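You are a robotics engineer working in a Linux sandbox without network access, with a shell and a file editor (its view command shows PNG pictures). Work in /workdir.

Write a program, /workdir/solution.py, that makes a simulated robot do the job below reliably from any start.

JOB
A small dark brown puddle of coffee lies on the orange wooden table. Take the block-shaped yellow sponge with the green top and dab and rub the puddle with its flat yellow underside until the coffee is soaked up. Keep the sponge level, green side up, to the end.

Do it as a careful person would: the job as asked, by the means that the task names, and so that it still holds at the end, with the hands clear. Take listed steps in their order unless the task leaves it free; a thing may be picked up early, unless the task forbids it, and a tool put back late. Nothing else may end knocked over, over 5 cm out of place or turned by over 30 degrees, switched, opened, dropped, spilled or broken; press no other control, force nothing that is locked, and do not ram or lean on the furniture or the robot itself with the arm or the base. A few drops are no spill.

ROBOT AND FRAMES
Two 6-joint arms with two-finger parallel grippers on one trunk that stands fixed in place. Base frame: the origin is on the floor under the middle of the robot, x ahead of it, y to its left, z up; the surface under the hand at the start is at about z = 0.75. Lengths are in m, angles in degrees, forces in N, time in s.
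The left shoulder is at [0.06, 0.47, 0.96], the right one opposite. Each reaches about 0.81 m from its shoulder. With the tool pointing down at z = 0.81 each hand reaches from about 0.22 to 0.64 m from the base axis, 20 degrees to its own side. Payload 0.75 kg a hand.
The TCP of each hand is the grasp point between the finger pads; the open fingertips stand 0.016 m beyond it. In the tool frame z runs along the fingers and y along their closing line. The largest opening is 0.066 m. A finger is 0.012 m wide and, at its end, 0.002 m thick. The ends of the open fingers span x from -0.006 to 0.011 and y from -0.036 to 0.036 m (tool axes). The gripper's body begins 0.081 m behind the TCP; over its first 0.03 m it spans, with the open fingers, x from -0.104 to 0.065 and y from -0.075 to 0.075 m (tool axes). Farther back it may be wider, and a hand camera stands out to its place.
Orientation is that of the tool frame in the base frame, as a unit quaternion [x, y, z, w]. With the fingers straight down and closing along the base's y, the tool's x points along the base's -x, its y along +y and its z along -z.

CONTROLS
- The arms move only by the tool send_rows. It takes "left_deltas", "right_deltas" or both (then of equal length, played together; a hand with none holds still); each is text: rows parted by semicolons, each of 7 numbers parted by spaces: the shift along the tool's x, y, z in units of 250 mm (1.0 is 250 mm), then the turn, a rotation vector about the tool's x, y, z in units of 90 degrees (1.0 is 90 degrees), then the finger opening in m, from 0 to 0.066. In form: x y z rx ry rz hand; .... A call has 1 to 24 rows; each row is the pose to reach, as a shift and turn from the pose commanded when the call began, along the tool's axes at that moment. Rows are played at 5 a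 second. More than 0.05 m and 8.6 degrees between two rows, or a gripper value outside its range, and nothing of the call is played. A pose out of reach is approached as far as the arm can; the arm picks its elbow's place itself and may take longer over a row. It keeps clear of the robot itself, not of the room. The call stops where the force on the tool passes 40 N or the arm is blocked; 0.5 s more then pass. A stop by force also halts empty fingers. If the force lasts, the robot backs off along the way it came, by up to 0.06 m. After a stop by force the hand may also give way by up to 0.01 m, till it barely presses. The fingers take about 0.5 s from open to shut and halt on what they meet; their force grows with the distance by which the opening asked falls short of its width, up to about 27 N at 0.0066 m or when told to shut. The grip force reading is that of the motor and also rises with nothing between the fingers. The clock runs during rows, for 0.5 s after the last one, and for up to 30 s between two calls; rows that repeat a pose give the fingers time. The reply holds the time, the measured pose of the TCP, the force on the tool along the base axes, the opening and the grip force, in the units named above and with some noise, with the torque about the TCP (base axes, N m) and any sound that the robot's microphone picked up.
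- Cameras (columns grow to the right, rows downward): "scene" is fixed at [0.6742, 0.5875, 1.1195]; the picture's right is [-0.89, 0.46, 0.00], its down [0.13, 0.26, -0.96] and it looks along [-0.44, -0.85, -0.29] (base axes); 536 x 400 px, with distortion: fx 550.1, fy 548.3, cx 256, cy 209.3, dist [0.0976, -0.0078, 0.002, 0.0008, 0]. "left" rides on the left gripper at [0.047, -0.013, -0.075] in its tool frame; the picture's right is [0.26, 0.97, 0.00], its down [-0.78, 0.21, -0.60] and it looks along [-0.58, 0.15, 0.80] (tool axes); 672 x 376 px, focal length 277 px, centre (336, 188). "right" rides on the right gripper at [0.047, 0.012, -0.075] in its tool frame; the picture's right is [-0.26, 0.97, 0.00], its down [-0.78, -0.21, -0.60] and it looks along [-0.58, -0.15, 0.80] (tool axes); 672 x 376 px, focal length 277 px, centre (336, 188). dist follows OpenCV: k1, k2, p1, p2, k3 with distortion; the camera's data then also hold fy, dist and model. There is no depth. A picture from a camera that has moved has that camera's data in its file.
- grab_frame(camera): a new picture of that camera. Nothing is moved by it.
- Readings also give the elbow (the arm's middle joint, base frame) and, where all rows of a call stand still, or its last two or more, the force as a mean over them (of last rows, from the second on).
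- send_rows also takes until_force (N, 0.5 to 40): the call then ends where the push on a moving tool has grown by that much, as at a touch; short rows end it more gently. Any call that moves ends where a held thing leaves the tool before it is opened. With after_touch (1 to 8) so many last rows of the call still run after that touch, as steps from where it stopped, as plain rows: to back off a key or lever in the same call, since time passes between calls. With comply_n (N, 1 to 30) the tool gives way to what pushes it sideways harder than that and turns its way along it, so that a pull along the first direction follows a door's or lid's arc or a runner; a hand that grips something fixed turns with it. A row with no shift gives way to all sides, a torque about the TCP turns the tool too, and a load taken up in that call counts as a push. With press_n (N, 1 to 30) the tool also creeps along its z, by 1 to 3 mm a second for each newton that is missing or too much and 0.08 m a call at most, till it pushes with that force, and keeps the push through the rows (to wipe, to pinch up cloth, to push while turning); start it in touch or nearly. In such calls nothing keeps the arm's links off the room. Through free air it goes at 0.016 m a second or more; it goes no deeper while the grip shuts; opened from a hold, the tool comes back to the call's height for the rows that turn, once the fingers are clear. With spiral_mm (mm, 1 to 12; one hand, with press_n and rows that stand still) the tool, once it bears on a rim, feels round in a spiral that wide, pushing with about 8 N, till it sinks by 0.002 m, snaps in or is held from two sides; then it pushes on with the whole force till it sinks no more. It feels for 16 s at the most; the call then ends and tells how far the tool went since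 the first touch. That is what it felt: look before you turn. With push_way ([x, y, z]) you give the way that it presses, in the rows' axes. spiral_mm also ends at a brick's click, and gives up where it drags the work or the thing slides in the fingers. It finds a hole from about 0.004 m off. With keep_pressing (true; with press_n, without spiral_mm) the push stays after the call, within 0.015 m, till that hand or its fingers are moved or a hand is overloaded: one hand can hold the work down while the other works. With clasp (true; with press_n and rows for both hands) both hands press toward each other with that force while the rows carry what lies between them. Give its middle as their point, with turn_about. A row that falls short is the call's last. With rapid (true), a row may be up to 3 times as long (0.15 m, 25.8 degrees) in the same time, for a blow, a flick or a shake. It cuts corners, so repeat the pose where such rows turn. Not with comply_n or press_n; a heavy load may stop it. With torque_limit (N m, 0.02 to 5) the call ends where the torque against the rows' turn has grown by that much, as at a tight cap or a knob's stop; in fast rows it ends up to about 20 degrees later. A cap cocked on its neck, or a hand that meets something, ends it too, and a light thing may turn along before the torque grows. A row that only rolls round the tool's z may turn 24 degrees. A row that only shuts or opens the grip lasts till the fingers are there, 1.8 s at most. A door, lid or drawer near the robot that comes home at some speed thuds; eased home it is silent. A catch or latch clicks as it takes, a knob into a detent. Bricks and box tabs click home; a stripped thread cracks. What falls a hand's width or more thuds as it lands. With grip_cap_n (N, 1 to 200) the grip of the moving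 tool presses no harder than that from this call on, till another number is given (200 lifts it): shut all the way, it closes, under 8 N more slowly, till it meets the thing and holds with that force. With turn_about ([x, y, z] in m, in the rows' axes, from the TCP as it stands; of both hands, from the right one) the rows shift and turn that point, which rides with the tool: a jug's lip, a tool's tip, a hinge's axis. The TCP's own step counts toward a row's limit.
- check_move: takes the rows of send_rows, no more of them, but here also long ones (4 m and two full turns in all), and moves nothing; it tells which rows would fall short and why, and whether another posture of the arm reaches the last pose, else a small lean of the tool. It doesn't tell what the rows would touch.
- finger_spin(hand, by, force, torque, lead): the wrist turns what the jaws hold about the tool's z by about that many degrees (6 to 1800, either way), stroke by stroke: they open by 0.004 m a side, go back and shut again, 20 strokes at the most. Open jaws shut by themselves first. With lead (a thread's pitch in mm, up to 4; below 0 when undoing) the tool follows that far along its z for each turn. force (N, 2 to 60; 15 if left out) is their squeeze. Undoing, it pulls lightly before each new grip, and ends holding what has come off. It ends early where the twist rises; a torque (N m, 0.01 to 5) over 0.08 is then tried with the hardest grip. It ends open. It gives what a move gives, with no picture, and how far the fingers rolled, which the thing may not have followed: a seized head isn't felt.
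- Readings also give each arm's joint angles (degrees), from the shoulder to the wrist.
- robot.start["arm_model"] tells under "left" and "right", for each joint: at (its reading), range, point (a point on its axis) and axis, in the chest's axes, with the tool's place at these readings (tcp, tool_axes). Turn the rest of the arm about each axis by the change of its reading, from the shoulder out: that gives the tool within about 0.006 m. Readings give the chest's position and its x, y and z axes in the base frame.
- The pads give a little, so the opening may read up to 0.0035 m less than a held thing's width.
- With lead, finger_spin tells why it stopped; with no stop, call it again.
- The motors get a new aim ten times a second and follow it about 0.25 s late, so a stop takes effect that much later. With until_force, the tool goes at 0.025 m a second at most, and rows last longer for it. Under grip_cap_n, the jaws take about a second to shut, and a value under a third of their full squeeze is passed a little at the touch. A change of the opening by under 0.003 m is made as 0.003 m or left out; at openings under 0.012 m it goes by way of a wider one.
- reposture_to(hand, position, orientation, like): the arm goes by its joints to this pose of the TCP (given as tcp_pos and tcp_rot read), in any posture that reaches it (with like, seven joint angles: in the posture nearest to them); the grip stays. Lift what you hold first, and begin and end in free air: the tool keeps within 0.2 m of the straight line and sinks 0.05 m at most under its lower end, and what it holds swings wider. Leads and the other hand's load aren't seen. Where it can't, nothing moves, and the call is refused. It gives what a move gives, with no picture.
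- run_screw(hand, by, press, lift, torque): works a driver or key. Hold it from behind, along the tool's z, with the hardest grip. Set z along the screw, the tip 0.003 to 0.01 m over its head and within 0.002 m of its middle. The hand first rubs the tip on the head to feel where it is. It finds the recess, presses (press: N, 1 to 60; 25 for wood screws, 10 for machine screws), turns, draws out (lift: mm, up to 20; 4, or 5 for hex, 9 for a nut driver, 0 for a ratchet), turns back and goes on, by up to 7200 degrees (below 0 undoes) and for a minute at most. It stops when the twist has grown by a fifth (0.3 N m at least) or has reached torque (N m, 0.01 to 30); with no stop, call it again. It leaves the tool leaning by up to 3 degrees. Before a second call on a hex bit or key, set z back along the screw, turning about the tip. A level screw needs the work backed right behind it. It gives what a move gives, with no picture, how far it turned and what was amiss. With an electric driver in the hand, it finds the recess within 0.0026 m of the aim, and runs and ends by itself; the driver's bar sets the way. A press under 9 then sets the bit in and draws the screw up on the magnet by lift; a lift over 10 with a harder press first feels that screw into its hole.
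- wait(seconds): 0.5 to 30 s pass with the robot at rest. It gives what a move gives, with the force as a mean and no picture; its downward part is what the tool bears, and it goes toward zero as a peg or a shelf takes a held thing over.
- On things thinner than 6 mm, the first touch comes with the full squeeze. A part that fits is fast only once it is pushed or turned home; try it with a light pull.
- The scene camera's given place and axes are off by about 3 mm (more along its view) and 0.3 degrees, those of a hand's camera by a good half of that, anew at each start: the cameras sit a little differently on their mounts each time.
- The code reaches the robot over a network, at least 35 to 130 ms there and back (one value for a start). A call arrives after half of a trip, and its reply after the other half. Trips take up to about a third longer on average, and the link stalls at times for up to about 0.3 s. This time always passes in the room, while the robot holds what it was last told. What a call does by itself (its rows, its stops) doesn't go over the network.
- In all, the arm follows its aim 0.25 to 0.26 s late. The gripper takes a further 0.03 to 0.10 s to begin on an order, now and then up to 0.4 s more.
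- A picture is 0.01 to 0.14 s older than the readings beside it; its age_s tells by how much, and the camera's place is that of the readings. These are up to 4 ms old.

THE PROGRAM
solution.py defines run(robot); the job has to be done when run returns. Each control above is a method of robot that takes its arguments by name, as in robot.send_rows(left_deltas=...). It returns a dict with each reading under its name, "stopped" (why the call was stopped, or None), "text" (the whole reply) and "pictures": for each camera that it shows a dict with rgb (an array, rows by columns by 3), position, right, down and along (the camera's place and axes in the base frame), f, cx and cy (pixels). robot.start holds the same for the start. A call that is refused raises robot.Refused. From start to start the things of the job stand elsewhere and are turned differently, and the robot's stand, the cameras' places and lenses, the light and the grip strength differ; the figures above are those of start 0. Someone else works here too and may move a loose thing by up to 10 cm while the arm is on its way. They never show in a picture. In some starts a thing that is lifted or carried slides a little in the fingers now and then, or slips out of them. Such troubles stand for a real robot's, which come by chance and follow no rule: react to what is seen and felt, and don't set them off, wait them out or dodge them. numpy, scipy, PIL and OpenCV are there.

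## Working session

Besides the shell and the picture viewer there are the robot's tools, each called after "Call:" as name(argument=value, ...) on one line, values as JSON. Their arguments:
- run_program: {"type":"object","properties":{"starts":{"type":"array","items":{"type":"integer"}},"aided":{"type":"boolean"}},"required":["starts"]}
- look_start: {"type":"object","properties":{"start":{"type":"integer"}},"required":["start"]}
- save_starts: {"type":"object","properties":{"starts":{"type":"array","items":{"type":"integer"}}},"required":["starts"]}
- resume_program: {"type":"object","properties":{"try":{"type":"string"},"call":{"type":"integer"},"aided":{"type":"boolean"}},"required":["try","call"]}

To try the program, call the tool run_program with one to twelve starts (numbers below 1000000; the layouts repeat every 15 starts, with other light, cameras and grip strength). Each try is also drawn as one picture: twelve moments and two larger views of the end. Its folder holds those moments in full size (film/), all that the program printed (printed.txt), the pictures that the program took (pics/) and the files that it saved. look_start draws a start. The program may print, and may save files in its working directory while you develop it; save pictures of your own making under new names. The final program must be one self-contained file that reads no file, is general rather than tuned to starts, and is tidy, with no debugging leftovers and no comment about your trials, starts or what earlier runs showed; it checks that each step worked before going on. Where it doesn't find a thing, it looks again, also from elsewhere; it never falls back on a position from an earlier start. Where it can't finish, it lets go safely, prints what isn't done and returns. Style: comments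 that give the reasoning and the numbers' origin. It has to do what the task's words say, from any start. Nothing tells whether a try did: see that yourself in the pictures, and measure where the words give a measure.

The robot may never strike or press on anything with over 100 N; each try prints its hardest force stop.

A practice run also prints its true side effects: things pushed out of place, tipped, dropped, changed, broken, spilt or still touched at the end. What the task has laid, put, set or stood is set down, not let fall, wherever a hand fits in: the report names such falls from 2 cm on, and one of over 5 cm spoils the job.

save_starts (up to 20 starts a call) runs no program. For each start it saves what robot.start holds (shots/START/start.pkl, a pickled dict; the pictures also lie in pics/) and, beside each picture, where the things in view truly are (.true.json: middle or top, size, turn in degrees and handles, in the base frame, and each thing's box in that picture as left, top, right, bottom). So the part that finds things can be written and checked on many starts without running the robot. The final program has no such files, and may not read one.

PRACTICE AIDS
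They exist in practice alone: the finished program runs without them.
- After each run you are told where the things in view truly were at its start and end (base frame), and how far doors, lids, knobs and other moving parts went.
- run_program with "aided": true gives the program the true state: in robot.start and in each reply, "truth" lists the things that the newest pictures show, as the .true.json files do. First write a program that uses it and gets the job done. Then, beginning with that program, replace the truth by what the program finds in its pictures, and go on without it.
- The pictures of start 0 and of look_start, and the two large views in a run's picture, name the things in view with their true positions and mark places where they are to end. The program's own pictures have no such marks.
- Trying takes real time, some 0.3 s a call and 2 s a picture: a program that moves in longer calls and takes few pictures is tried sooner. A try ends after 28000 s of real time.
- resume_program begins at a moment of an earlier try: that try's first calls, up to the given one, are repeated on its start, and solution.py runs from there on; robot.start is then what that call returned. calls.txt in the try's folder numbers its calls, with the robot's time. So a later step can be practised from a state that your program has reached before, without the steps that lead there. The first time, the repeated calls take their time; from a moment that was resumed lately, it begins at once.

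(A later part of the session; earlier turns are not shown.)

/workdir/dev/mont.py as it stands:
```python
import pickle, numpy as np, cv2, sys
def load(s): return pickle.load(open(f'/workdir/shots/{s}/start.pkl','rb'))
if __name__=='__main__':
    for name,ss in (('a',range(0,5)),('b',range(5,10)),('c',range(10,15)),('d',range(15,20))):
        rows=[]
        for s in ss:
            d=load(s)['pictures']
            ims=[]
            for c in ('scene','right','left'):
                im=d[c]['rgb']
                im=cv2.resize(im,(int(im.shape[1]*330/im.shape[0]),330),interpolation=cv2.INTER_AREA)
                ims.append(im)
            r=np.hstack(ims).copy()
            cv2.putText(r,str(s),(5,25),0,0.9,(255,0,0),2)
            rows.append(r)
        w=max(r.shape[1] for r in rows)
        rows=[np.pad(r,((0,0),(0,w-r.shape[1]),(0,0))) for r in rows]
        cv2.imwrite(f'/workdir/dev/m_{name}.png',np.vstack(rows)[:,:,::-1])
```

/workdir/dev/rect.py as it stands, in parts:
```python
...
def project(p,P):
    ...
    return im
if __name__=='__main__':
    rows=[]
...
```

View /workdir/dev/t.png

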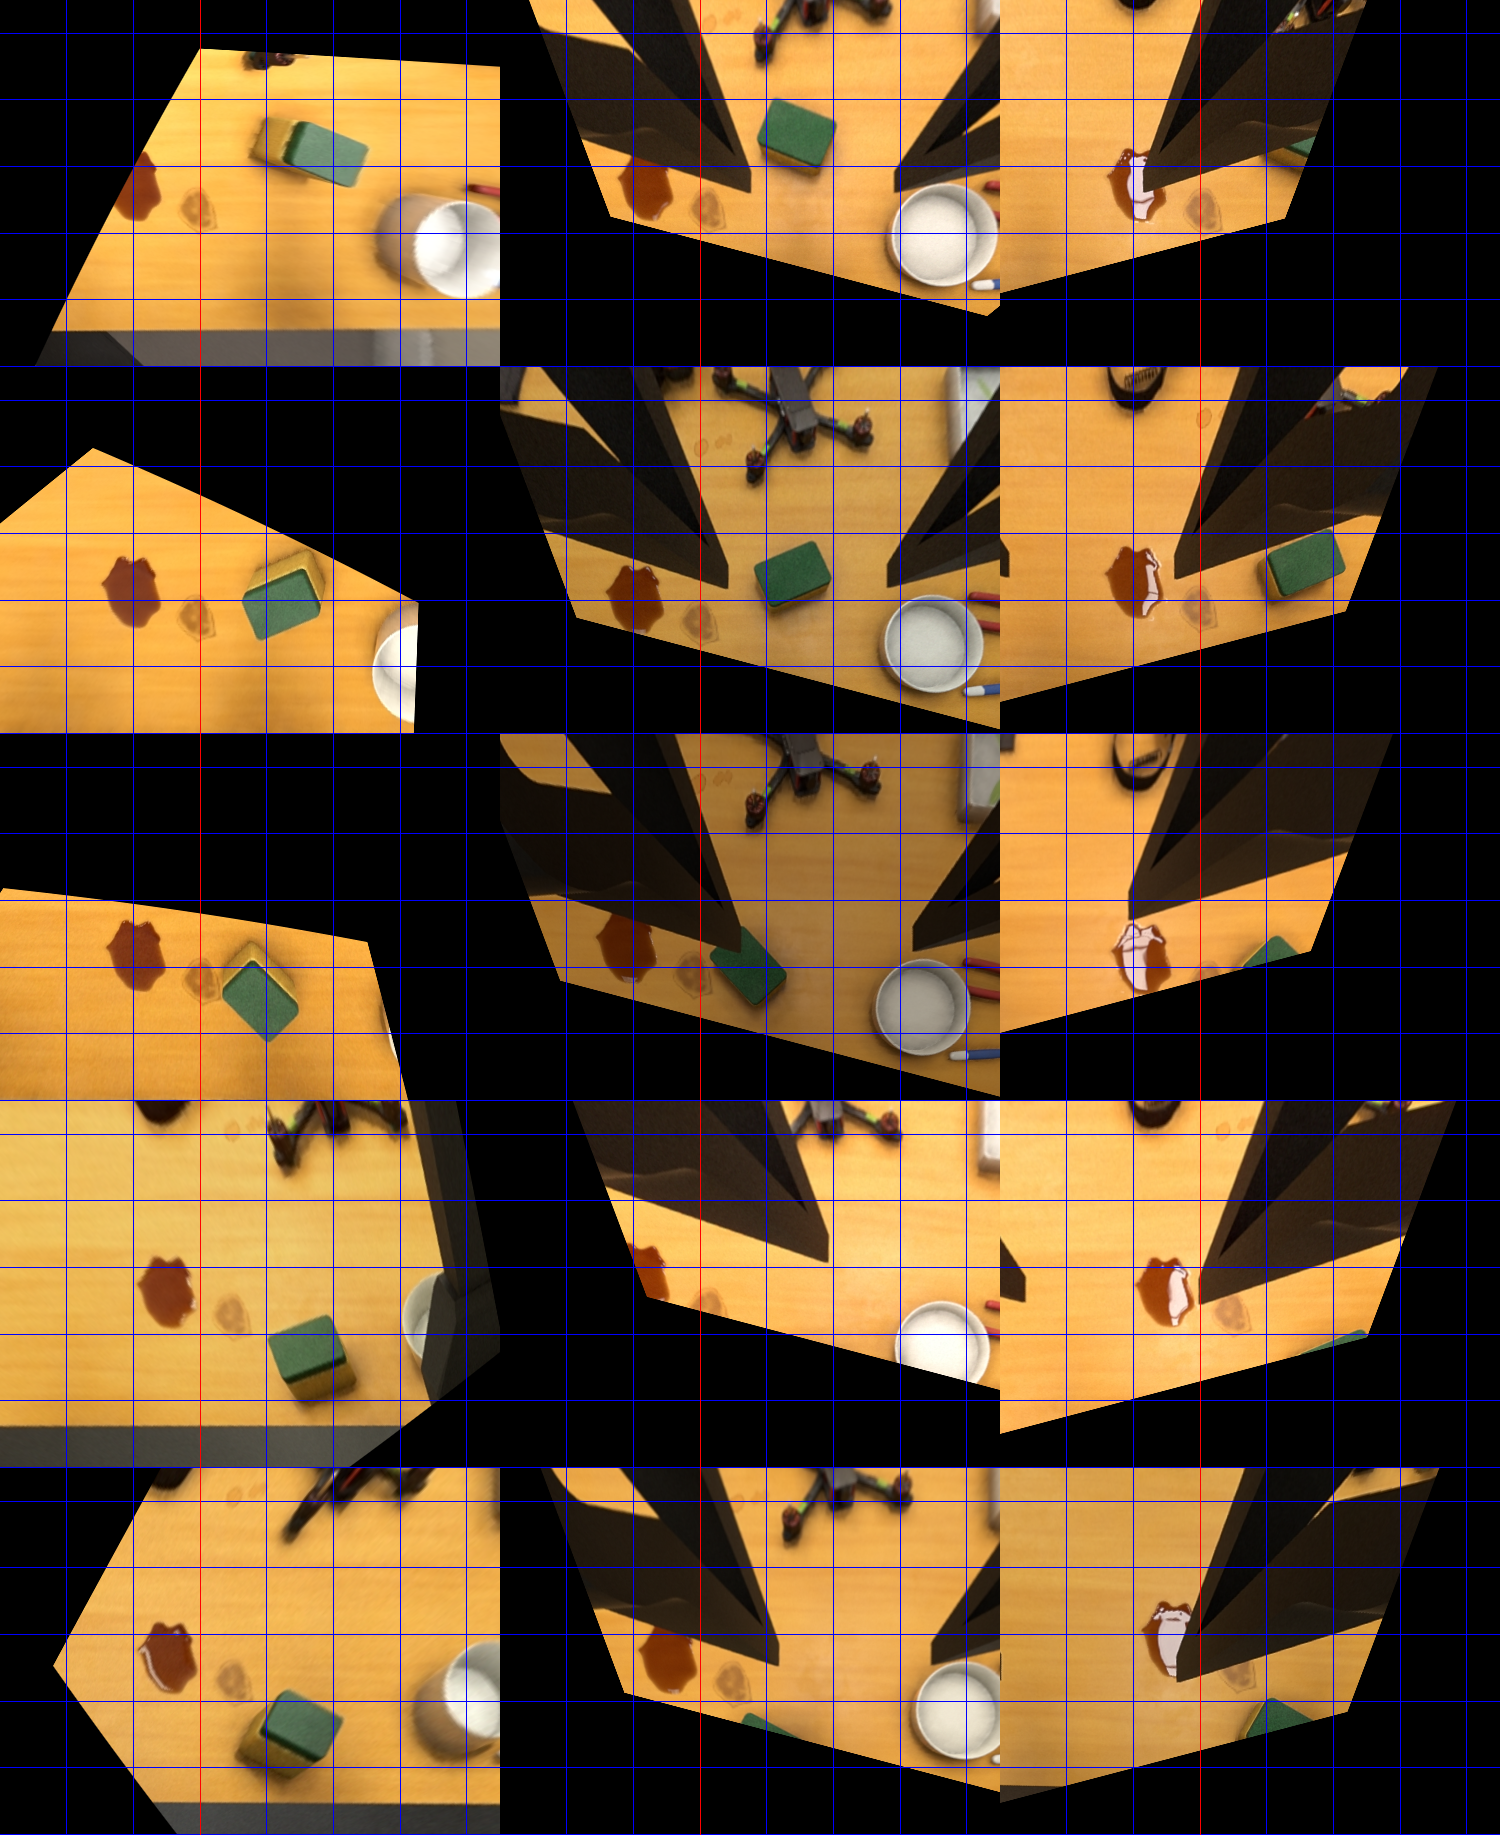

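```bash
cd /workdir; cat > dev/lib.py <<'E'
import numpy as np, pickle, time
from scipy.spatial.transform import Rotation as Rot
np.set_printoptions(precision=4,suppress=True,linewidth=200)
DOWN=np.array([[-1,0,0],[0,1,0],[0,0,-1.]])
def orient(yaw,tilt=0):
    return Rot.from_euler('z',yaw,degrees=True).as_matrix()@Rot.from_euler('y',-tilt,degrees=True).as_matrix()@DOWN
LOG=[]
def save():
    pickle.dump(LOG,open('log.pkl','wb'))
class Arm:
    def __init__(s,robot,side):
        s.robot=robot;s.side=side;s.r=robot.start
        s.cp=s.pos.copy(); s.cR=s.rot.copy(); s.w=0.066
    @property
    def pos(s): return np.array(s.r[s.side+'_tcp_pos'])
    @property
    def rot(s): return Rot.from_quat(s.r[s.side+'_tcp_rot']).as_matrix()
    def rows(s,poses):
        out=[]
        for p,R,w in poses:
            d=s.cR.T@(p-s.cp)/0.25; rv=Rot.from_matrix(s.cR.T@R).as_rotvec(degrees=True)/90
            out.append(' '.join(f'{v:.5f}' for v in [*d,*rv,w]))
        return '; '.join(out)
    def play(s,poses,tag='',**kw):
        s.r=s.robot.send_rows(**{s.side+'_deltas':s.rows(poses)},**kw)
        s.cp,s.cR,s.w=poses[-1]
        s.show(tag)
        return s.r
    def show(s,tag):
        e=s.pos-s.cp; er=Rot.from_matrix(s.rot@s.cR.T).as_rotvec(degrees=True)
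        print(f"{tag} t={s.r['clock']} pos={s.pos} err={np.round(e*1000,1)} rerr={np.round(er,1)} F={s.r[s.side+'_ft_force']} w={s.r[s.side+'_width']} g={s.r[s.side+'_grasp_force']} stop={s.r['stopped']} q={s.r[s.side+'_joint angles']}")
        LOG.append((tag,{k:v for k,v in s.r.items() if k!='pictures'}))
    def move(s,p,R=None,w=None,step=0.03,astep=7,hold=0,tag='',**kw):
        p=np.array(p,float); R=s.cR if R is None else R; w=s.w if w is None else w
        rv=Rot.from_matrix(s.cR.T@R).as_rotvec()
        n=max(1,int(np.ceil(max(np.linalg.norm(p-s.cp)/step,np.degrees(np.linalg.norm(rv))/astep))))
        poses=[(s.cp+(p-s.cp)*k/n,s.cR@Rot.from_rotvec(rv*k/n).as_matrix(),w) for k in range(1,n+1)]
        poses+=[poses[-1]]*hold
        while poses:
            s.play(poses[:24],tag,**kw); poses=poses[24:]
        return s.r
def grab(robot,cam,tag=''):
    r=robot.grab_frame(camera=cam)
    d=dict(r); d['pictures']={k:dict(v) for k,v in r['pictures'].items()}
    LOG.append((tag,d))
    return d
def sponge_truth(r):
    t=[t for t in r['truth']['things'] if t['name']=='sponge'][0] if isinstance(r['truth'],dict) else [t for t in r['truth'] if t['name']=='sponge'][0]
    c=np.array(t['corners']); e1=(c[1]-c[0]+c[2]-c[3])[:2]; e2=(c[2]-c[1]+c[3]-c[0])[:2]
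    e=e1 if np.linalg.norm(e1)>np.linalg.norm(e2) else e2
    return np.array(t['centre']),np.degrees(np.arctan2(e[1],e[0]))
E
cat > dev/e1.py <<'E'
def run(robot):
    try:
        print([k for k in robot.start], type(robot.start['truth']))
        c,yaw=sponge_truth(robot.start); print(c,yaw)
        yaw=(yaw-40+90)%180-90+40
        a=Arm(robot,'right')
        r=a.move([c[0],c[1],0.90],orient(yaw),tag='hover')
        print(r['text']); print(list(r['pictures']))
        g=grab(robot,'right','h90'); print(g['text'])
        for z in (0.85,0.82):
            a.move([c[0],c[1],z],tag='down'); grab(robot,'right',f'h{z}')
        grab(robot,'scene','s')
        a.r=robot.wait(seconds=1); a.show('wait')
        y=a.cR[:,1].copy()
        for k in range(6):
            a.move(a.cp+0.002*y,tag='+y')
        grab(robot,'right','y+')
        for k in range(9):
            a.move(a.cp-0.002*y,tag='-y')
        grab(robot,'right','y-')
        a.move([c[0],c[1],0.83],orient(yaw,20),tag='tilt20'); grab(robot,'right','t20')
        a.move([c[0],c[1],0.83],orient(yaw,45),tag='tilt45'); grab(robot,'right','t45'); grab(robot,'scene','s45')
        for t in (30,40,45,50):
            r=robot.check_move(right_deltas=a.rows([(np.array([0.475,0.125,0.78]),orient(55,t),0.066)])); print(t,r['text'])
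        a.move([0.47,0.115,0.84],orient(55,45),tag='far'); grab(robot,'right','far'); grab(robot,'scene','sfar');grab(robot,'left','lfar')
    finally: save()
E
cat dev/lib.py dev/e1.py > solution.py
```

```text
(no output)
```

Call:
run_program(starts=[0], aided=true)

```text
start 0: the program ran to its end; ended at 24 s after 38 calls; force stops 0; side effects: none; picture: runs/003_start0/film.png
truly, at the start (base frame, m): sponge middle [0.526, -0.132, 0.766]; cleaning dish middle [0.39, -0.33, 0.763], turned 180.0 degrees; front right bare motor middle [0.662, -0.084, 0.771], turned to -0.0 degrees (shut 0.0, open 360.0); pliers middle [0.422, -0.48, 0.758], turned -100.0 degrees; toothbrush middle [0.33, -0.48, 0.758], turned -85.0 degrees; front left bare motor middle [0.713, -0.242, 0.771], turned to 0.0 degrees (shut 0.0, open 360.0); third head strap link middle [0.72, 0.11, 0.762], turned to -0.0 degrees (shut -60.0, open 60.0); fourth head strap link middle [0.741, 0.136, 0.762], turned to -0.0 degrees (shut -60.0, open 60.0); second head strap link middle [0.733, 0.081, 0.762], turned to -0.0 degrees (shut -60.0, open 60.0); bare quadcopter middle [0.766, -0.138, 0.78], turned -162.0 degrees; spiral cable wrap middle [0.758, 0.098, 0.756], turned 112.0 degrees; first head strap link middle [0.759, 0.066, 0.762], turned to -0.0 degrees (shut -60.0, open 60.0); fifth head strap link middle [0.776, 0.143, 0.762], turned to -0.0 degrees (shut -60.0, open 60.0)
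truly, at the end (base frame, m): sponge middle [0.526, -0.132, 0.766]; third head strap link middle [0.72, 0.11, 0.762], turned to -0.0 degrees (shut -60.0, open 60.0); second head strap link middle [0.733, 0.081, 0.762], turned to -0.0 degrees (shut -60.0, open 60.0); front right bare motor middle [0.662, -0.084, 0.771], turned to -0.0 degrees (shut 0.0, open 360.0); fourth head strap link middle [0.741, 0.136, 0.762], turned to -0.0 degrees (shut -60.0, open 60.0); spiral cable wrap middle [0.758, 0.098, 0.756], turned 112.0 degrees; first head strap link middle [0.759, 0.066, 0.762], turned to -0.0 degrees (shut -60.0, open 60.0); fifth head strap link middle [0.776, 0.143, 0.762], turned to -0.0 degrees (shut -60.0, open 60.0); sixth head strap link middle [0.808, 0.138, 0.762], turned to -0.0 degrees (shut -60.0, open 60.0); seventh head strap link middle [0.838, 0.148, 0.761], turned to -0.0 degrees (shut -60.0, open 60.0); bare quadcopter middle [0.766, -0.138, 0.78], turned -162.0 degrees; eighth head strap link middle [0.872, 0.179, 0.762], turned to -0.0 degrees (shut -60.0, open 60.0); video goggles middle [0.879, 0.071, 0.783], turned -167.0 degrees; goggles power cord middle [0.911, 0.062, 0.8]; head strap elastic middle [0.908, 0.159, 0.755]
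truly, parts that move: front right bare motor turns from 0 (shut) to 360 (open) degrees: -0 at the start, -0 to -0 on the way, -0 at the end; front left bare motor turns from 0 (shut) to 360 (open) degrees: 0 at the start, 0 to 0 on the way, 0 at the end; third head strap link turns from -60 (shut) to 60 (open) degrees: -0 at the start, -0 to -0 on the way, -0 at the end; fourth head strap link turns from -60 (shut) to 60 (open) degrees: -0 at the start, -0 to -0 on the way, -0 at the end; second head strap link turns from -60 (shut) to 60 (open) degrees: -0 at the start, -0 to -0 on the way, -0 at the end; first head strap link turns from -60 (shut) to 60 (open) degrees: -0 at the start, -0 to -0 on the way, -0 at the end; fifth head strap link turns from -60 (shut) to 60 (open) degrees: -0 at the start, -0 to -0 on the way, -0 at the end; rear right bare motor turns from 0 (shut) to 360 (open) degrees: -0 at the start, -0 to -0 on the way, -0 at the end
48.3, 0.2, 77.3, -30.9]
-y t=12.6 pos=[ 0.5158 -0.1284  0.8126] err=[-2.8  0.6 -7.4] rerr=[-0.4  0.7 -0.1] F=[-17.7, -13.2, -2.7] w=0.066 g=0.0 stop=None q=[36.8, 55.4, 0.0, 48.0, 0.1, 77.5, -30.9]
-y t=13.4 pos=[ 0.5175 -0.1297  0.8144] err=[-2.9  0.  -5.6] rerr=[-0.4  0.7 -0.2] F=[-19.0, -13.1, -2.2] w=0.066 g=0.1 stop=None q=[36.6, 55.4, 0.0, 47.6, 0.1, 77.8, -31.1]
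-y t=14.1 pos=[ 0.5197 -0.129   0.8174] err=[-2.6  1.5 -2.6] rerr=[-0.2  0.4 -0.2] F=[-23.2, -15.9, -1.4] w=0.066 g=0.0 stop=None q=[36.5, 55.4, 0.0, 46.9, 0.1, 78.1, -31.2]
-y t=14.9 pos=[ 0.5215 -0.1305  0.8189] err=[-2.6  0.7 -1.1] rerr=[-0.1  0.3 -0.2] F=[-23.2, -17.3, -1.2] w=0.066 g=0.0 stop=None q=[36.3, 55.4, 0.0, 46.7, 0.1, 78.3, -31.4]
-y t=15.6 pos=[ 0.5235 -0.1308  0.8209] err=[-2.5  1.2  0.9] rerr=[ 0.   0.2 -0.2] F=[-25.2, -17.5, -1.0] w=0.066 g=0.0 stop=None q=[36.1, 55.4, 0.0, 46.2, 0.1, 78.5, -31.5]
-y t=16.4 pos=[ 0.5261 -0.1313  0.8231] err=[-1.8  1.5  3.1] rerr=[ 0.3  0.  -0.2] F=[-28.4, -19.5, 0.4] w=0.066 g=0.0 stop=None q=[35.9, 55.7, 0.0, 45.3, 0.1, 78.9, -31.7]
-y t=17.1 pos=[ 0.5282 -0.1312  0.8242] err=[-1.5  2.3  4.2] rerr=[ 0.3 -0.1 -0.2] F=[-28.0, -19.6, -0.1] w=0.066 g=0.0 stop=None q=[35.8, 56.1, 0.0, 44.3, 0.1, 79.4, -31.8]
-y t=17.9 pos=[ 0.5301 -0.133   0.8242] err=[-1.5  1.3  4.2] rerr=[ 0.3 -0.1 -0.2] F=[-28.8, -19.8, -0.4] w=0.066 g=0.1 stop=None q=[35.6, 56.3, 0.0, 43.9, 0.1, 79.6, -32.1]
tilt20 t=19.1 pos=[ 0.5226 -0.1316  0.8119] err=[ -3.4   0.4 -18.1] rerr=[-1.3  1.5  0.4] F=[22.0, 15.2, -5.8] w=0.066 g=0.0 stop=None q=[32.3, 44.6, 0.0, 71.1, 14.6, 50.8, -43.7]
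tilt45 t=20.5 pos=[ 0.5224 -0.1302  0.8145] err=[ -3.6   1.8 -15.5] rerr=[-0.7  1.7  0.8] F=[18.5, 9.5, -8.8] w=0.066 g=0.0 stop=None q=[26.9, 39.5, 0.0, 91.0, 64.8, 31.2, -93.2]
30 right hand would fall short: row 1 (row 1: joint 2 at its end (1 is at the shoulder); short by 0.035 m and 3.0 degrees; no clear posture reaches the last pose from here; it does with the tool turned by [25.0, -17.0, 0.0] degrees about the base axes)
40 right hand would fall short: row 1 (row 1: joint 2 at its end (1 is at the shoulder); short by 0.008 m and 0.0 degrees; no clear posture reaches the last pose from here; it does with the tool turned by [25.0, -17.0, 0.0] degrees about the base axes)
45 every row is in reach
50 every row is in reach
far t=23.2 pos=[0.4719 0.1114 0.8429] err=[ 1.9 -3.6  2.9] rerr=[-0.2  0.1  0.1] F=[-18.1, -26.5, 2.9] w=0.066 g=0.1 stop=None q=[54.6, 57.3, 0.0, 49.7, 0.9, 28.3, -1.2]
```

```bash
cd /workdir/runs/003_start0; ls . pics; head -c 5500 printed.txt; head -8 calls.txt | cut -c1-200
```

```text
.:
calls.txt
film
film.png
log.pkl
pics
printed.txt
solution.py

pics:
000_left.json
000_left.png
000_right.json
000_right.png
000_scene.json
000_scene.png
002_right.json
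002_right.png
004_right.json
004_right.png
006_right.json
006_right.png
007_scene.json
007_scene.png
016_right.json
016_right.png
027_right.json
027_right.png
029_right.json
029_right.png
031_right.json
031_right.png
032_scene.json
032_scene.png
038_right.json
038_right.png
039_scene.json
039_scene.png
040_left.json
040_left.png
['stopped', 'text', 'clock', 'left_tcp_pos', 'left_tcp_rot', 'left_ft_force', 'left_moment', 'left_width', 'left_grasp_force', 'left_joint angles', 'left_elbow', 'right_tcp_pos', 'right_tcp_rot', 'right_ft_force', 'right_moment', 'right_width', 'right_grasp_force', 'right_joint angles', 'right_elbow', 'chest position', 'chest axes', 'truth', 'pictures', 'arm_model'] <class 'list'>
[ 0.526 -0.132  0.766] 67.72410215174105
hover t=2.5 pos=[ 0.5256 -0.1292  0.9032] err=[-0.4  2.8  3.2] rerr=[ 0.3 -0.2 -0.3] F=[-29.4, -21.5, -6.1] w=0.066 g=0.0 stop=None q=[36.2, 53.3, 0.0, 34.6, 0.1, 91.8, -31.3]
clock: 2.5
left_tcp_pos: [0.3859, 0.1601, 0.9677]
left_tcp_rot: [0.0, 1.0, 0.004, -0.005]
left_ft_force: [-2.3, 1.1, -1.5]
left_moment: [-0.14, -0.28, 0.07]
left_width: 0.066
left_grasp_force: 0.1
left_joint angles: [43.5, 19.8, 0.0, 80.7, 0.1, 80.4, 43.5]
left_elbow: [0.1741, 0.3611, 1.2219]
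right_tcp_pos: [0.5256, -0.1292, 0.9032]
right_tcp_rot: [-0.555, 0.832, 0.001, 0.003]
right_ft_force: [-29.4, -21.5, -6.1]
right_moment: [0.12, -0.31, -0.01]
right_width: 0.066
right_grasp_force: 0.0
right_joint angles: [36.2, 53.3, 0.0, 34.6, 0.1, 91.8, -31.3]
right_elbow: [0.283, -0.3071, 1.092]
right joints allow a turn about the tool's z of: [200.0, -140.0]
chest position: [-0.0001, -0.0001, 0.9597]
chest axes: [[1.0, 0.0, 0.0], [0.0, 1.0, 0.0], [0.0, 0.0, 1.0]]
[]
taken
down t=3.6 pos=[ 0.5265 -0.1298  0.8616] err=[ 0.5  2.2 11.6] rerr=[ 0.6 -0.4  0. ] F=[6.5, 4.3, 5.7] w=0.066 g=0.1 stop=None q=[36.0, 53.5, 0.0, 42.0, 0.2, 83.8, -31.7]
down t=4.6 pos=[ 0.5277 -0.1292  0.8294] err=[1.7 2.8 9.4] rerr=[ 0.6 -0.4 -0.2] F=[6.4, 4.7, 6.5] w=0.066 g=0.0 stop=None q=[36.0, 55.4, 0.0, 44.7, 0.2, 79.2, -31.7]
wait t=6.2 pos=[ 0.5272 -0.1294  0.8282] err=[1.2 2.6 8.2] rerr=[ 0.6 -0.4 -0.2] F=[3.8, 3.2, 5.6] w=0.066 g=0.2 stop=None q=[36.0, 55.4, 0.0, 44.8, 0.2, 79.2, -31.7]
+y t=7.0 pos=[ 0.5265 -0.1299  0.8269] err=[2.4 1.3 6.9] rerr=[ 0.4 -0.3 -0.2] F=[7.2, 4.8, 6.2] w=0.066 g=0.0 stop=None q=[36.0, 55.4, 0.0, 45.1, 0.2, 79.0, -31.7]
+y t=7.8 pos=[ 0.5249 -0.1299  0.8241] err=[2.6 0.6 4.1] rerr=[ 0.2 -0.1 -0.1] F=[11.1, 6.3, 5.2] w=0.066 g=0.1 stop=None q=[36.1, 55.4, 0.0, 45.7, 0.2, 78.7, -31.6]
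+y t=8.7 pos=[ 0.5229 -0.1292  0.8214] err=[2.5 0.5 1.4] rerr=[ 0.2  0.1 -0.1] F=[9.7, 6.3, 3.1] w=0.066 g=0.0 stop=None q=[36.3, 55.4, 0.0, 46.1, 0.2, 78.5, -31.5]
+y t=9.5 pos=[ 0.52   -0.1293  0.8175] err=[ 1.4 -0.3 -2.5] rerr=[-0.   0.4  0. ] F=[15.9, 10.9, 2.1] w=0.066 g=0.1 stop=None q=[36.5, 55.4, 0.0, 46.9, 0.2, 78.1, -31.3]
+y t=10.2 pos=[ 0.5177 -0.1279  0.8158] err=[ 1.   0.3 -4.2] rerr=[-0.2  0.5 -0.1] F=[18.1, 12.1, 1.5] w=0.066 g=0.1 stop=None q=[36.7, 55.4, 0.0, 47.3, 0.2, 77.9, -31.1]
+y t=11.1 pos=[ 0.5145 -0.1285  0.8107] err=[-0.4 -1.  -9.3] rerr=[-0.5  0.9  0. ] F=[22.0, 15.5, 0.2] w=0.066 g=0.0 stop=None q=[36.9, 55.3, 0.0, 48.4, 0.2, 77.3, -30.9]
-y t=11.9 pos=[ 0.5146 -0.1284  0.8108] err=[-2.1 -0.2 -9.2] rerr=[-0.5  0.9  0. ] F=[-8.1, -5.3, -3.0] w=0.066 g=0.1 stop=None q=[36.9, 55.4, 0.0, 48.3, 0.2, 77.3, -30.9]
-y t=12.6 pos=[ 0.5158 -0.1284  0.8126] err=[-2.8  0.6 -7.4] rerr=[-0.4  0.7 -0.1] F=[-17.7, -13.2, -2.7] w=0.066 g=0.0 stop=None q=[36.8, 55.4, 0.0, 48.0, 0.1, 77.5, -30.9]
-y t=13.4 pos=[ 0.5175 -0.1297  0.8144] err=[-2.9  0.  -5.6] rerr=[-0.4  0.7 -0.2] F=[-19.0, -13.1, -2.2] w=0.066 g=0.1 stop=None q=[36.6, 55.4, 0.0, 47.6, 0.1, 77.8, -31.1]
-y t=14.1 pos=[ 0.5197 -0.129   0.8174] err=[-2.6  1.5 -2.6] rerr=[-0.2  0.4 -0.2] F=[-23.2, -15.9, -1.4] w=0.066 g=0.0 stop=None q=[36.5, 55.4, 0.0, 46.9, 0.1, 78.1, -31.2]
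-y t=14.9 pos=[ 0.5215 -0.1305  0.8189] err=[-2.6  0.7 -1.1] rerr=[-0.1  0.3 -0.2] F=[-23.2, -17.3, -1.2] w=0.066 g=0.0 stop=None q=[36.3, 55.4, 0.0, 46.7, 0.1, 78.3, -31.4]
-y t=15.6 pos=[ 0.5235 -0.1308  0.8209] err=[-2.5  1.2  0.9] rerr=[ 0.   0.2 -0.2] F=[-25.2, -17.5, -1.0] w=0.066 g=0.0 stop=None q=[36.1, 55.4, 0.0, 46.2, 0.1, 78.5, -31.5]
-y t=16.4 pos=[ 0.5261 -0.1313  0.8231] err=[-1.8  1.5  3.1] rerr=[ 0.3  0.  -0.2] F=[-28.4, -19.5, 0.4] w=0.066 g=0.0 stop=None q=[35.9, 55.7, 0.0, 45.3, 0.1, 78.9, -31.7]
-y t=17.1 pos=[ 0.5282 -0.1312  0.8242] err=[-1.5  2.3  4.2] rerr=[ 0.3 -0.1 -0.2] F=[-28.0, -19.6, -0.1] w=0.066 g=0.0 stop=None q=[35.8, 56.1, 0.0, 44.3, 0.1, 79.4, -31.8]
-y t=17.9 pos=[ 0.5301 -0.133   0.8242] err=[-1.5  1.3  4.2] rerr=[ 0.3 -0.1 -0.2] F=[-28.8, -19.8, -0.4] w=0.066 g=0.1 stop=None q=[35.6, 56.3, 0.0, 43.9, 0.1, 79.6, -32.1]
tilt20 t=19.1 pos=[ 0.5226 -0.1316  0.8119] err=[ -3.4   0.4 -18.1] rerr=[-1.3  1.5  0.4] F=[22.0, 15.2, -5.8] w=0.066 g=0.0 stop=None q=[32.3, 44.6, 0.0, 71.1, 14.6, 50.8, -43.7]
tilt45 t=20.5 pos=[ 0.5224 -0.1302  0.8145] err=[ -3.6   1.8 -15.5] rerr=[-0.7  1.7  0.8] F=[18.5, 9.5, -8.8] w=0.066 g=0.0 stop=None q=[26.9, 39.5, 0.0, 91.0, 64.8, 31.2, -93.2]
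30 right hand would fall short: row 1 (row 1: joint 2 at its end (1 is at the shoulder); short by 0.035 m and 3.0 degrees; no clear posture reaches the last pose from here; it does with the tool turned by [25.0, -17.0, 0.0] degrees about the base axes)
40 right hand would fall short: row 1 (row 1: joint 2 at its end (1 is at the shoulder); short by 0.008 m and 0.0 degrees; no clear posture reaches the last pose from here; it does with the tool turned by [25.0, -17.0, 0.0] degrees about the base axes)
45 every row is in reach
50 every row is in reach
far t=23.2 pos=[0.4719 0.1114 0.8429] err=[ 1.9 -3.6  2.9] rerr=[-0.2  0.1  0.1] F=[-18.1, -26.5, 2.9] w=0.066 g=0.1 stop=None q=[54.6,1 2.5 s send_rows
2 2.6 s grab_frame
3 3.6 s send_rows
4 3.6 s grab_frame
5 4.6 s send_rows
6 4.6 s grab_frame
7 4.7 s grab_frame
8 6.2 s wait
```

```bash
cd /workdir/dev; cat > vl.py <<'E'
import pickle,sys,cv2,numpy as np
def sheet(ims,out,cols=3,w=500):
    t=[]
    for tag,im in ims:
        im=cv2.resize(np.ascontiguousarray(im),(w,int(im.shape[0]*w/im.shape[1])),interpolation=cv2.INTER_AREA)
        cv2.putText(im,tag,(4,16),0,0.55,(0,0,255),2); t.append(im)
    rows=[]
    for i in range(0,len(t),cols):
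        r=t[i:i+cols]; h=max(a.shape[0] for a in r)
        r=np.hstack([np.pad(a,((0,h-a.shape[0]),(0,0),(0,0))) for a in r])
        rows.append(np.pad(r,((0,0),(0,cols*w-r.shape[1]),(0,0))))
    cv2.imwrite(out,np.vstack(rows)[:,:,::-1])
if __name__=='__main__':
    L=pickle.load(open(sys.argv[1]+'/log.pkl','rb'))
    ims=[(tag,p['rgb']) for tag,r in L if 'pictures' in r for p in r['pictures'].values()]
    if len(sys.argv)>4: ims=eval('ims['+sys.argv[4]+']')
    sheet(ims,'/workdir/dev/t.png',int(sys.argv[2]) if len(sys.argv)>2 else 3,int(sys.argv[3]) if len(sys.argv)>3 else 500)
E
python3 vl.py ../runs/003_start0
```

```text
(no output)
```

View /workdir/dev/t.png

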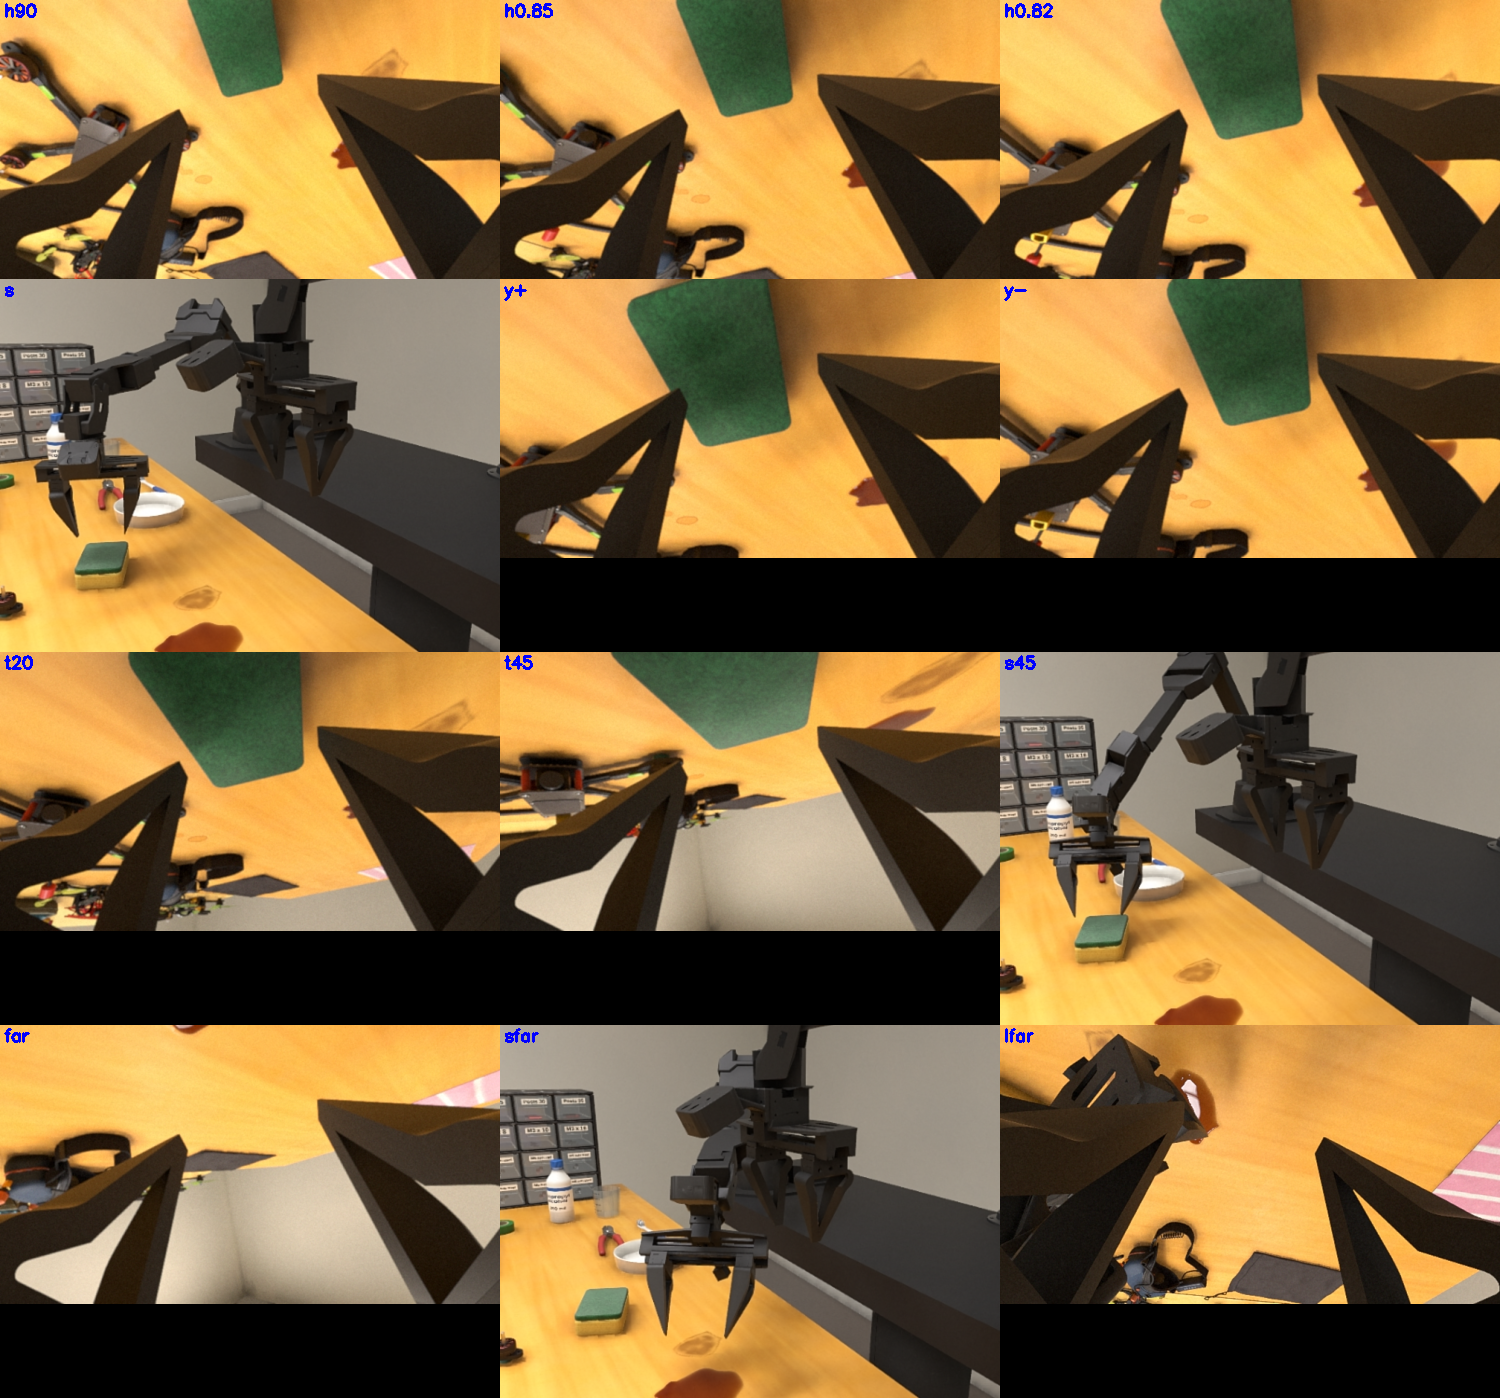

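```bash
cd /workdir/dev; cat >> lib.py <<'E'
class Chain:
    def __init__(s,start,side):
        m=start['arm_model'][side]; keep=[0,1,3,4,5,6]; s.keep=keep
        C=np.array(start['chest position'])
        s.at=np.radians(np.array(m['at'])[keep]); s.pt=np.array(m['point'])[keep]+C
        s.ax=np.array(m['axis'])[keep]; s.ax/=np.linalg.norm(s.ax,axis=1)[:,None]
        s.tcp=np.array(m['tcp'])+C; s.R=Rot.from_matrix(np.array(m['tool_axes']).T).as_matrix()
    def fk(s,q):
        R=np.eye(3);t=np.zeros(3);A=[];P=[]
        for a,p,d in zip(s.ax,s.pt,q-s.at):
            A.append(R@a);P.append(R@p+t)
            Q=Rot.from_rotvec(a*d).as_matrix(); t=R@(p-Q@p)+t; R=R@Q
        pos=R@s.tcp+t; A=np.array(A)
        return pos,R@s.R,np.vstack([np.cross(A,pos-np.array(P)).T,A.T])
    def ik(s,p,R,q):
        q=q.copy()
        for _ in range(50):
            a,B,J=s.fk(q); e=np.r_[p-a,Rot.from_matrix(R@B.T).as_rotvec()]
            if np.abs(e).max()<1e-6: break
            d=np.linalg.solve(J.T@J+1e-6*np.eye(6),J.T@e); q+=d/max(1,np.abs(d).max()/0.3)
        return q
E
cat > a1.py <<'E'
from lib import *
from mont import load
import re,cv2
st=load(0); ch=Chain(st,'right')
L=pickle.load(open('../runs/003_start0/log.pkl','rb'))
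lines=[l for l in open('../runs/003_start0/printed.txt') if ' err=' in l]
k=0
np.set_printoptions(precision=2)
for tag,r in L:
    if 'pictures' in r: continue
    l=lines[k];k+=1
    e=np.array(re.search(r' err=\[(.*?)\]',l).group(1).split(),float)/1000
    er=np.array(re.search(r'rerr=\[(.*?)\]',l).group(1).split(),float)
    q=np.radians(np.array(r['right_joint angles'])[ch.keep]); p,R,J=ch.fk(q)
    pm=np.array(r['right_tcp_pos']);Rm=Rot.from_quat(r['right_tcp_rot']).as_matrix()
    qm=ch.ik(pm,Rm,q); qc=ch.ik(pm-e,Rot.from_rotvec(-er,degrees=True).as_matrix()@Rm,q)
    tau=J.T@np.r_[r['right_ft_force'],r['right_moment']]
    print(f'{tag:7}',np.degrees(qm),'c-m',np.degrees(qc-qm),'tau',-tau)
ims=[(tag,p['rgb']) for tag,r in L if 'pictures' in r for p in r['pictures'].values()]
a=cv2.resize(ims[4][1][:260,140:480],None,fx=2,fy=2,interpolation=cv2.INTER_CUBIC)
b=cv2.resize(load(4)['pictures']['scene']['rgb'][290:394,100:236],None,fx=5,fy=5,interpolation=cv2.INTER_CUBIC)
cv2.imwrite('t.png',np.hstack([a,b])[:,:,::-1])
E
python3 a1.py
```

```text
hover   [ 36.17  53.39  34.3    0.08  92.   -31.29] c-m [-0.21 -0.12  0.84 -0.12 -0.38 -0.51] tau [-0.01 -5.28 -8.39  0.08 -6.96 -0.01]
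down    [ 36.03  53.52  42.     0.19  83.82 -31.76] c-m [-0.06  0.7   0.88 -0.25 -0.9  -0.03] tau [0.19 3.7  3.14 0.01 1.21 0.01]
down    [ 36.01  55.51  44.35   0.19  79.48 -31.64] c-m [-0.04  0.36  1.11 -0.25 -0.8  -0.19] tau [ 0.    4.43  3.57 -0.12  1.23 -0.02]
wait    [ 36.02  55.4   44.78   0.19  79.14 -31.63] c-m [-0.05  0.47  0.68 -0.25 -0.47 -0.21] tau [-0.22  3.52  2.55 -0.16  0.64  0.02]
+y      [ 36.02  55.46  44.92   0.2   79.18 -31.63] c-m [ 0.09  0.1   1.15 -0.15 -0.77 -0.09] tau [ 0.2   4.3   3.61 -0.02  1.31  0.01]
+y      [ 36.15  55.48  45.43   0.09  78.88 -31.58] c-m [ 0.14 -0.3   1.38 -0.1  -0.88  0.06] tau [0.8  4.32 4.4  0.22 2.14 0.04]
+y      [ 36.28  55.51  45.89   0.21  78.61 -31.47] c-m [ 0.18 -0.6   1.44 -0.22 -0.8   0.13] tau [0.37 3.04 3.57 0.03 1.97 0.02]
+y      [ 36.44  55.39  46.89   0.23  78.08 -31.38] c-m [ 0.19 -0.81  1.1  -0.24 -0.61  0.24] tau [0.38 3.53 5.27 0.03 3.43 0.03]
+y      [ 36.73  55.45  47.11   0.13  78.03 -31.01] c-m [ 0.08 -1.15  1.42 -0.14 -0.79  0.02] tau [0.61 3.57 5.79 0.14 3.91 0.04]
+y      [ 36.86  55.41  48.19   0.15  77.45 -30.95] c-m [ 0.11 -1.45  1.01 -0.14 -0.58  0.14] tau [0.47 3.74 6.96 0.07 4.99 0.01]
-y      [ 36.86  55.44  48.11   0.15  77.5  -30.95] c-m [-0.06 -1.19  0.51 -0.14 -0.34 -0.03] tau [-0.37 -2.78 -3.11 -0.21 -1.55  0.01]
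-y      [ 36.8   55.36  47.91   0.14  77.55 -30.95] c-m [-0.18 -0.8   0.1  -0.1  -0.11 -0.26] tau [ 0.02 -4.42 -6.34 -0.09 -4.02 -0.05]
-y      [ 36.59  55.41  47.46   0.14  77.95 -31.06] c-m [-0.14 -0.53 -0.06 -0.1  -0.21 -0.32] tau [-0.41 -4.25 -6.43 -0.26 -4.23 -0.06]
-y      [ 36.52  55.51  46.67   0.12  78.29 -31.12] c-m [-0.25 -0.28  0.04 -0.08 -0.2  -0.43] tau [-0.51 -4.42 -7.43 -0.31 -5.23 -0.08]
-y      [ 36.3   55.46  46.48   0.11  78.42 -31.34] c-m [-0.18  0.13 -0.47 -0.1   0.04 -0.36] tau [ 0.15 -4.37 -7.55 -0.01 -5.38 -0.04]
-y      [ 36.16  55.53  45.95   0.1   78.65 -31.48] c-m [-0.2   0.3  -0.42 -0.12 -0.05 -0.38] tau [-0.35 -4.45 -7.89 -0.21 -5.75 -0.07]
-y      [ 35.93  55.71  45.17   0.21  79.02 -31.73] c-m [-0.14  0.59 -0.56 -0.25  0.14 -0.29] tau [-0.45 -4.11 -8.34 -0.22 -6.49 -0.06]
-y      [ 35.82  56.1   44.2    0.21  79.49 -31.84] c-m [-0.21  0.52 -0.21 -0.19 -0.06 -0.37] tau [-0.26 -4.32 -8.31 -0.16 -6.43 -0.03]
-y      [ 35.56  56.27  43.87   0.21  79.65 -32.09] c-m [-0.13  0.73 -0.61 -0.19  0.14 -0.29] tau [-0.35 -4.58 -8.55 -0.17 -6.58 -0.05]
tilt20  [ 32.3   44.53  71.17  14.54  50.77 -43.59] c-m [-0.31 -2.26  0.95  0.48 -0.61 -0.27] tau [ 0.38  0.36  6.42 -0.37  4.58 -0.01]
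tilt45  [ 26.88  39.49  90.88  64.59  31.37 -93.03] c-m [-0.18 -2.02  0.98  1.09 -0.85 -0.93] tau [ 1.57 -2.11  4.   -0.57  2.32  0.07]
far     [54.58 57.38 49.36  0.72 28.51 -1.08] c-m [ 0.38  0.68 -0.68 -0.66 -0.23  0.94] tau [ 0.39 -1.41 -5.83  0.04 -3.84 -0.02]
```

View /workdir/dev/t.png

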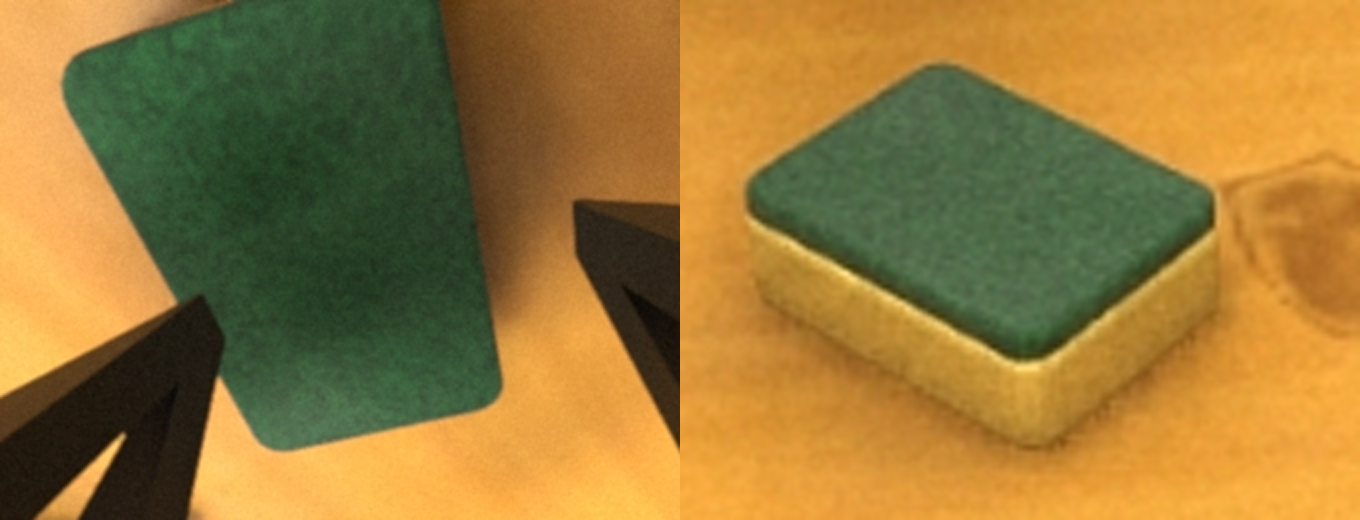

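```bash
cd /workdir/dev; cat > a2.py <<'E'
from lib import *
from mont import load
from rect import project
import cv2
rows=[]
for side in ('right','left'):
  for s in (0,4,12):
    d=load(s);p=d['pictures'][side]
    P=np.array(d[side+'_tcp_pos']);R=Rot.from_quat(d[side+'_tcp_rot']).as_matrix()
    print(side,R.T@(p['position']-P),R.T@p['right'],R.T@p['down'],R.T@p['along'])
    k=6;t=[]
    for sy in (-1,1):
        pts=np.array([[x,sy*y,z] for x in (-0.006,0.006) for y in (0.033,0.035) for z in (0.016,)]+[[x,sy*0.033,0] for x in (-0.006,0.006)])
        u,v=project(p,pts@R.T+P)
        u0,v0=int(u[:4].mean())-30,int(v[:4].mean())-30
        im=cv2.resize(p['rgb'][v0:v0+70,u0:u0+60],None,fx=4,fy=4,interpolation=cv2.INTER_CUBIC)
        im=(255*(im/255.)**0.6).astype('u1')
        for a,b in zip(u,v): cv2.circle(im,(int((a-u0)*4),int((b-v0)*4)),2,(255,0,0),-1)
        t.append(im)
        if s==0: print(np.c_[u,v].round(1).tolist())
    rows.append(np.hstack(t))
cv2.imwrite('t.png',np.vstack([np.hstack(rows[:3]),np.hstack(rows[3:])])[:,:,::-1])
E
python3 a2.py
```

```text
right [ 0.0471  0.0125 -0.0748] [-0.2576  0.9662 -0.0023] [-0.7751 -0.208  -0.5966] [-0.5769 -0.1518  0.8025]
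[[259.4, 179.0], [254.8, 180.1], [246.0, 153.5], [241.1, 154.7], [249.5, 204.9], [233.4, 177.8]]
[[427.9, 140.2], [433.5, 138.9], [425.5, 109.1], [431.6, 107.6], [441.5, 163.4], [439.9, 129.3]]
right [ 0.0468  0.0121 -0.0743] [-0.2554  0.9669  0.0018] [-0.7771 -0.2043 -0.5952] [-0.575  -0.1535  0.8036]
right [ 0.0473  0.0124 -0.0748] [-0.2548  0.967  -0.0015] [-0.7756 -0.2053 -0.5969] [-0.5775 -0.1509  0.8023]
left [ 0.0467 -0.0121 -0.0752] [ 0.2563  0.9666 -0.0023] [-0.7753  0.2041 -0.5977] [-0.5773  0.155   0.8017]
[[242.3, 138.6], [236.7, 137.3], [244.5, 107.3], [238.5, 105.9], [228.7, 161.7], [230.1, 127.4]]
[[411.0, 177.0], [415.6, 178.0], [424.3, 151.3], [429.1, 152.5], [421.0, 202.7], [436.8, 175.4]]
left [ 0.048  -0.0129 -0.075 ] [0.2568 0.9665 0.001 ] [-0.7754  0.2067 -0.5967] [-0.5768  0.1524  0.8026]
left [ 0.0478 -0.0126 -0.0749] [ 0.2572  0.9664 -0.0015] [-0.7755  0.2054 -0.5969] [-0.5766  0.1547  0.8023]
```

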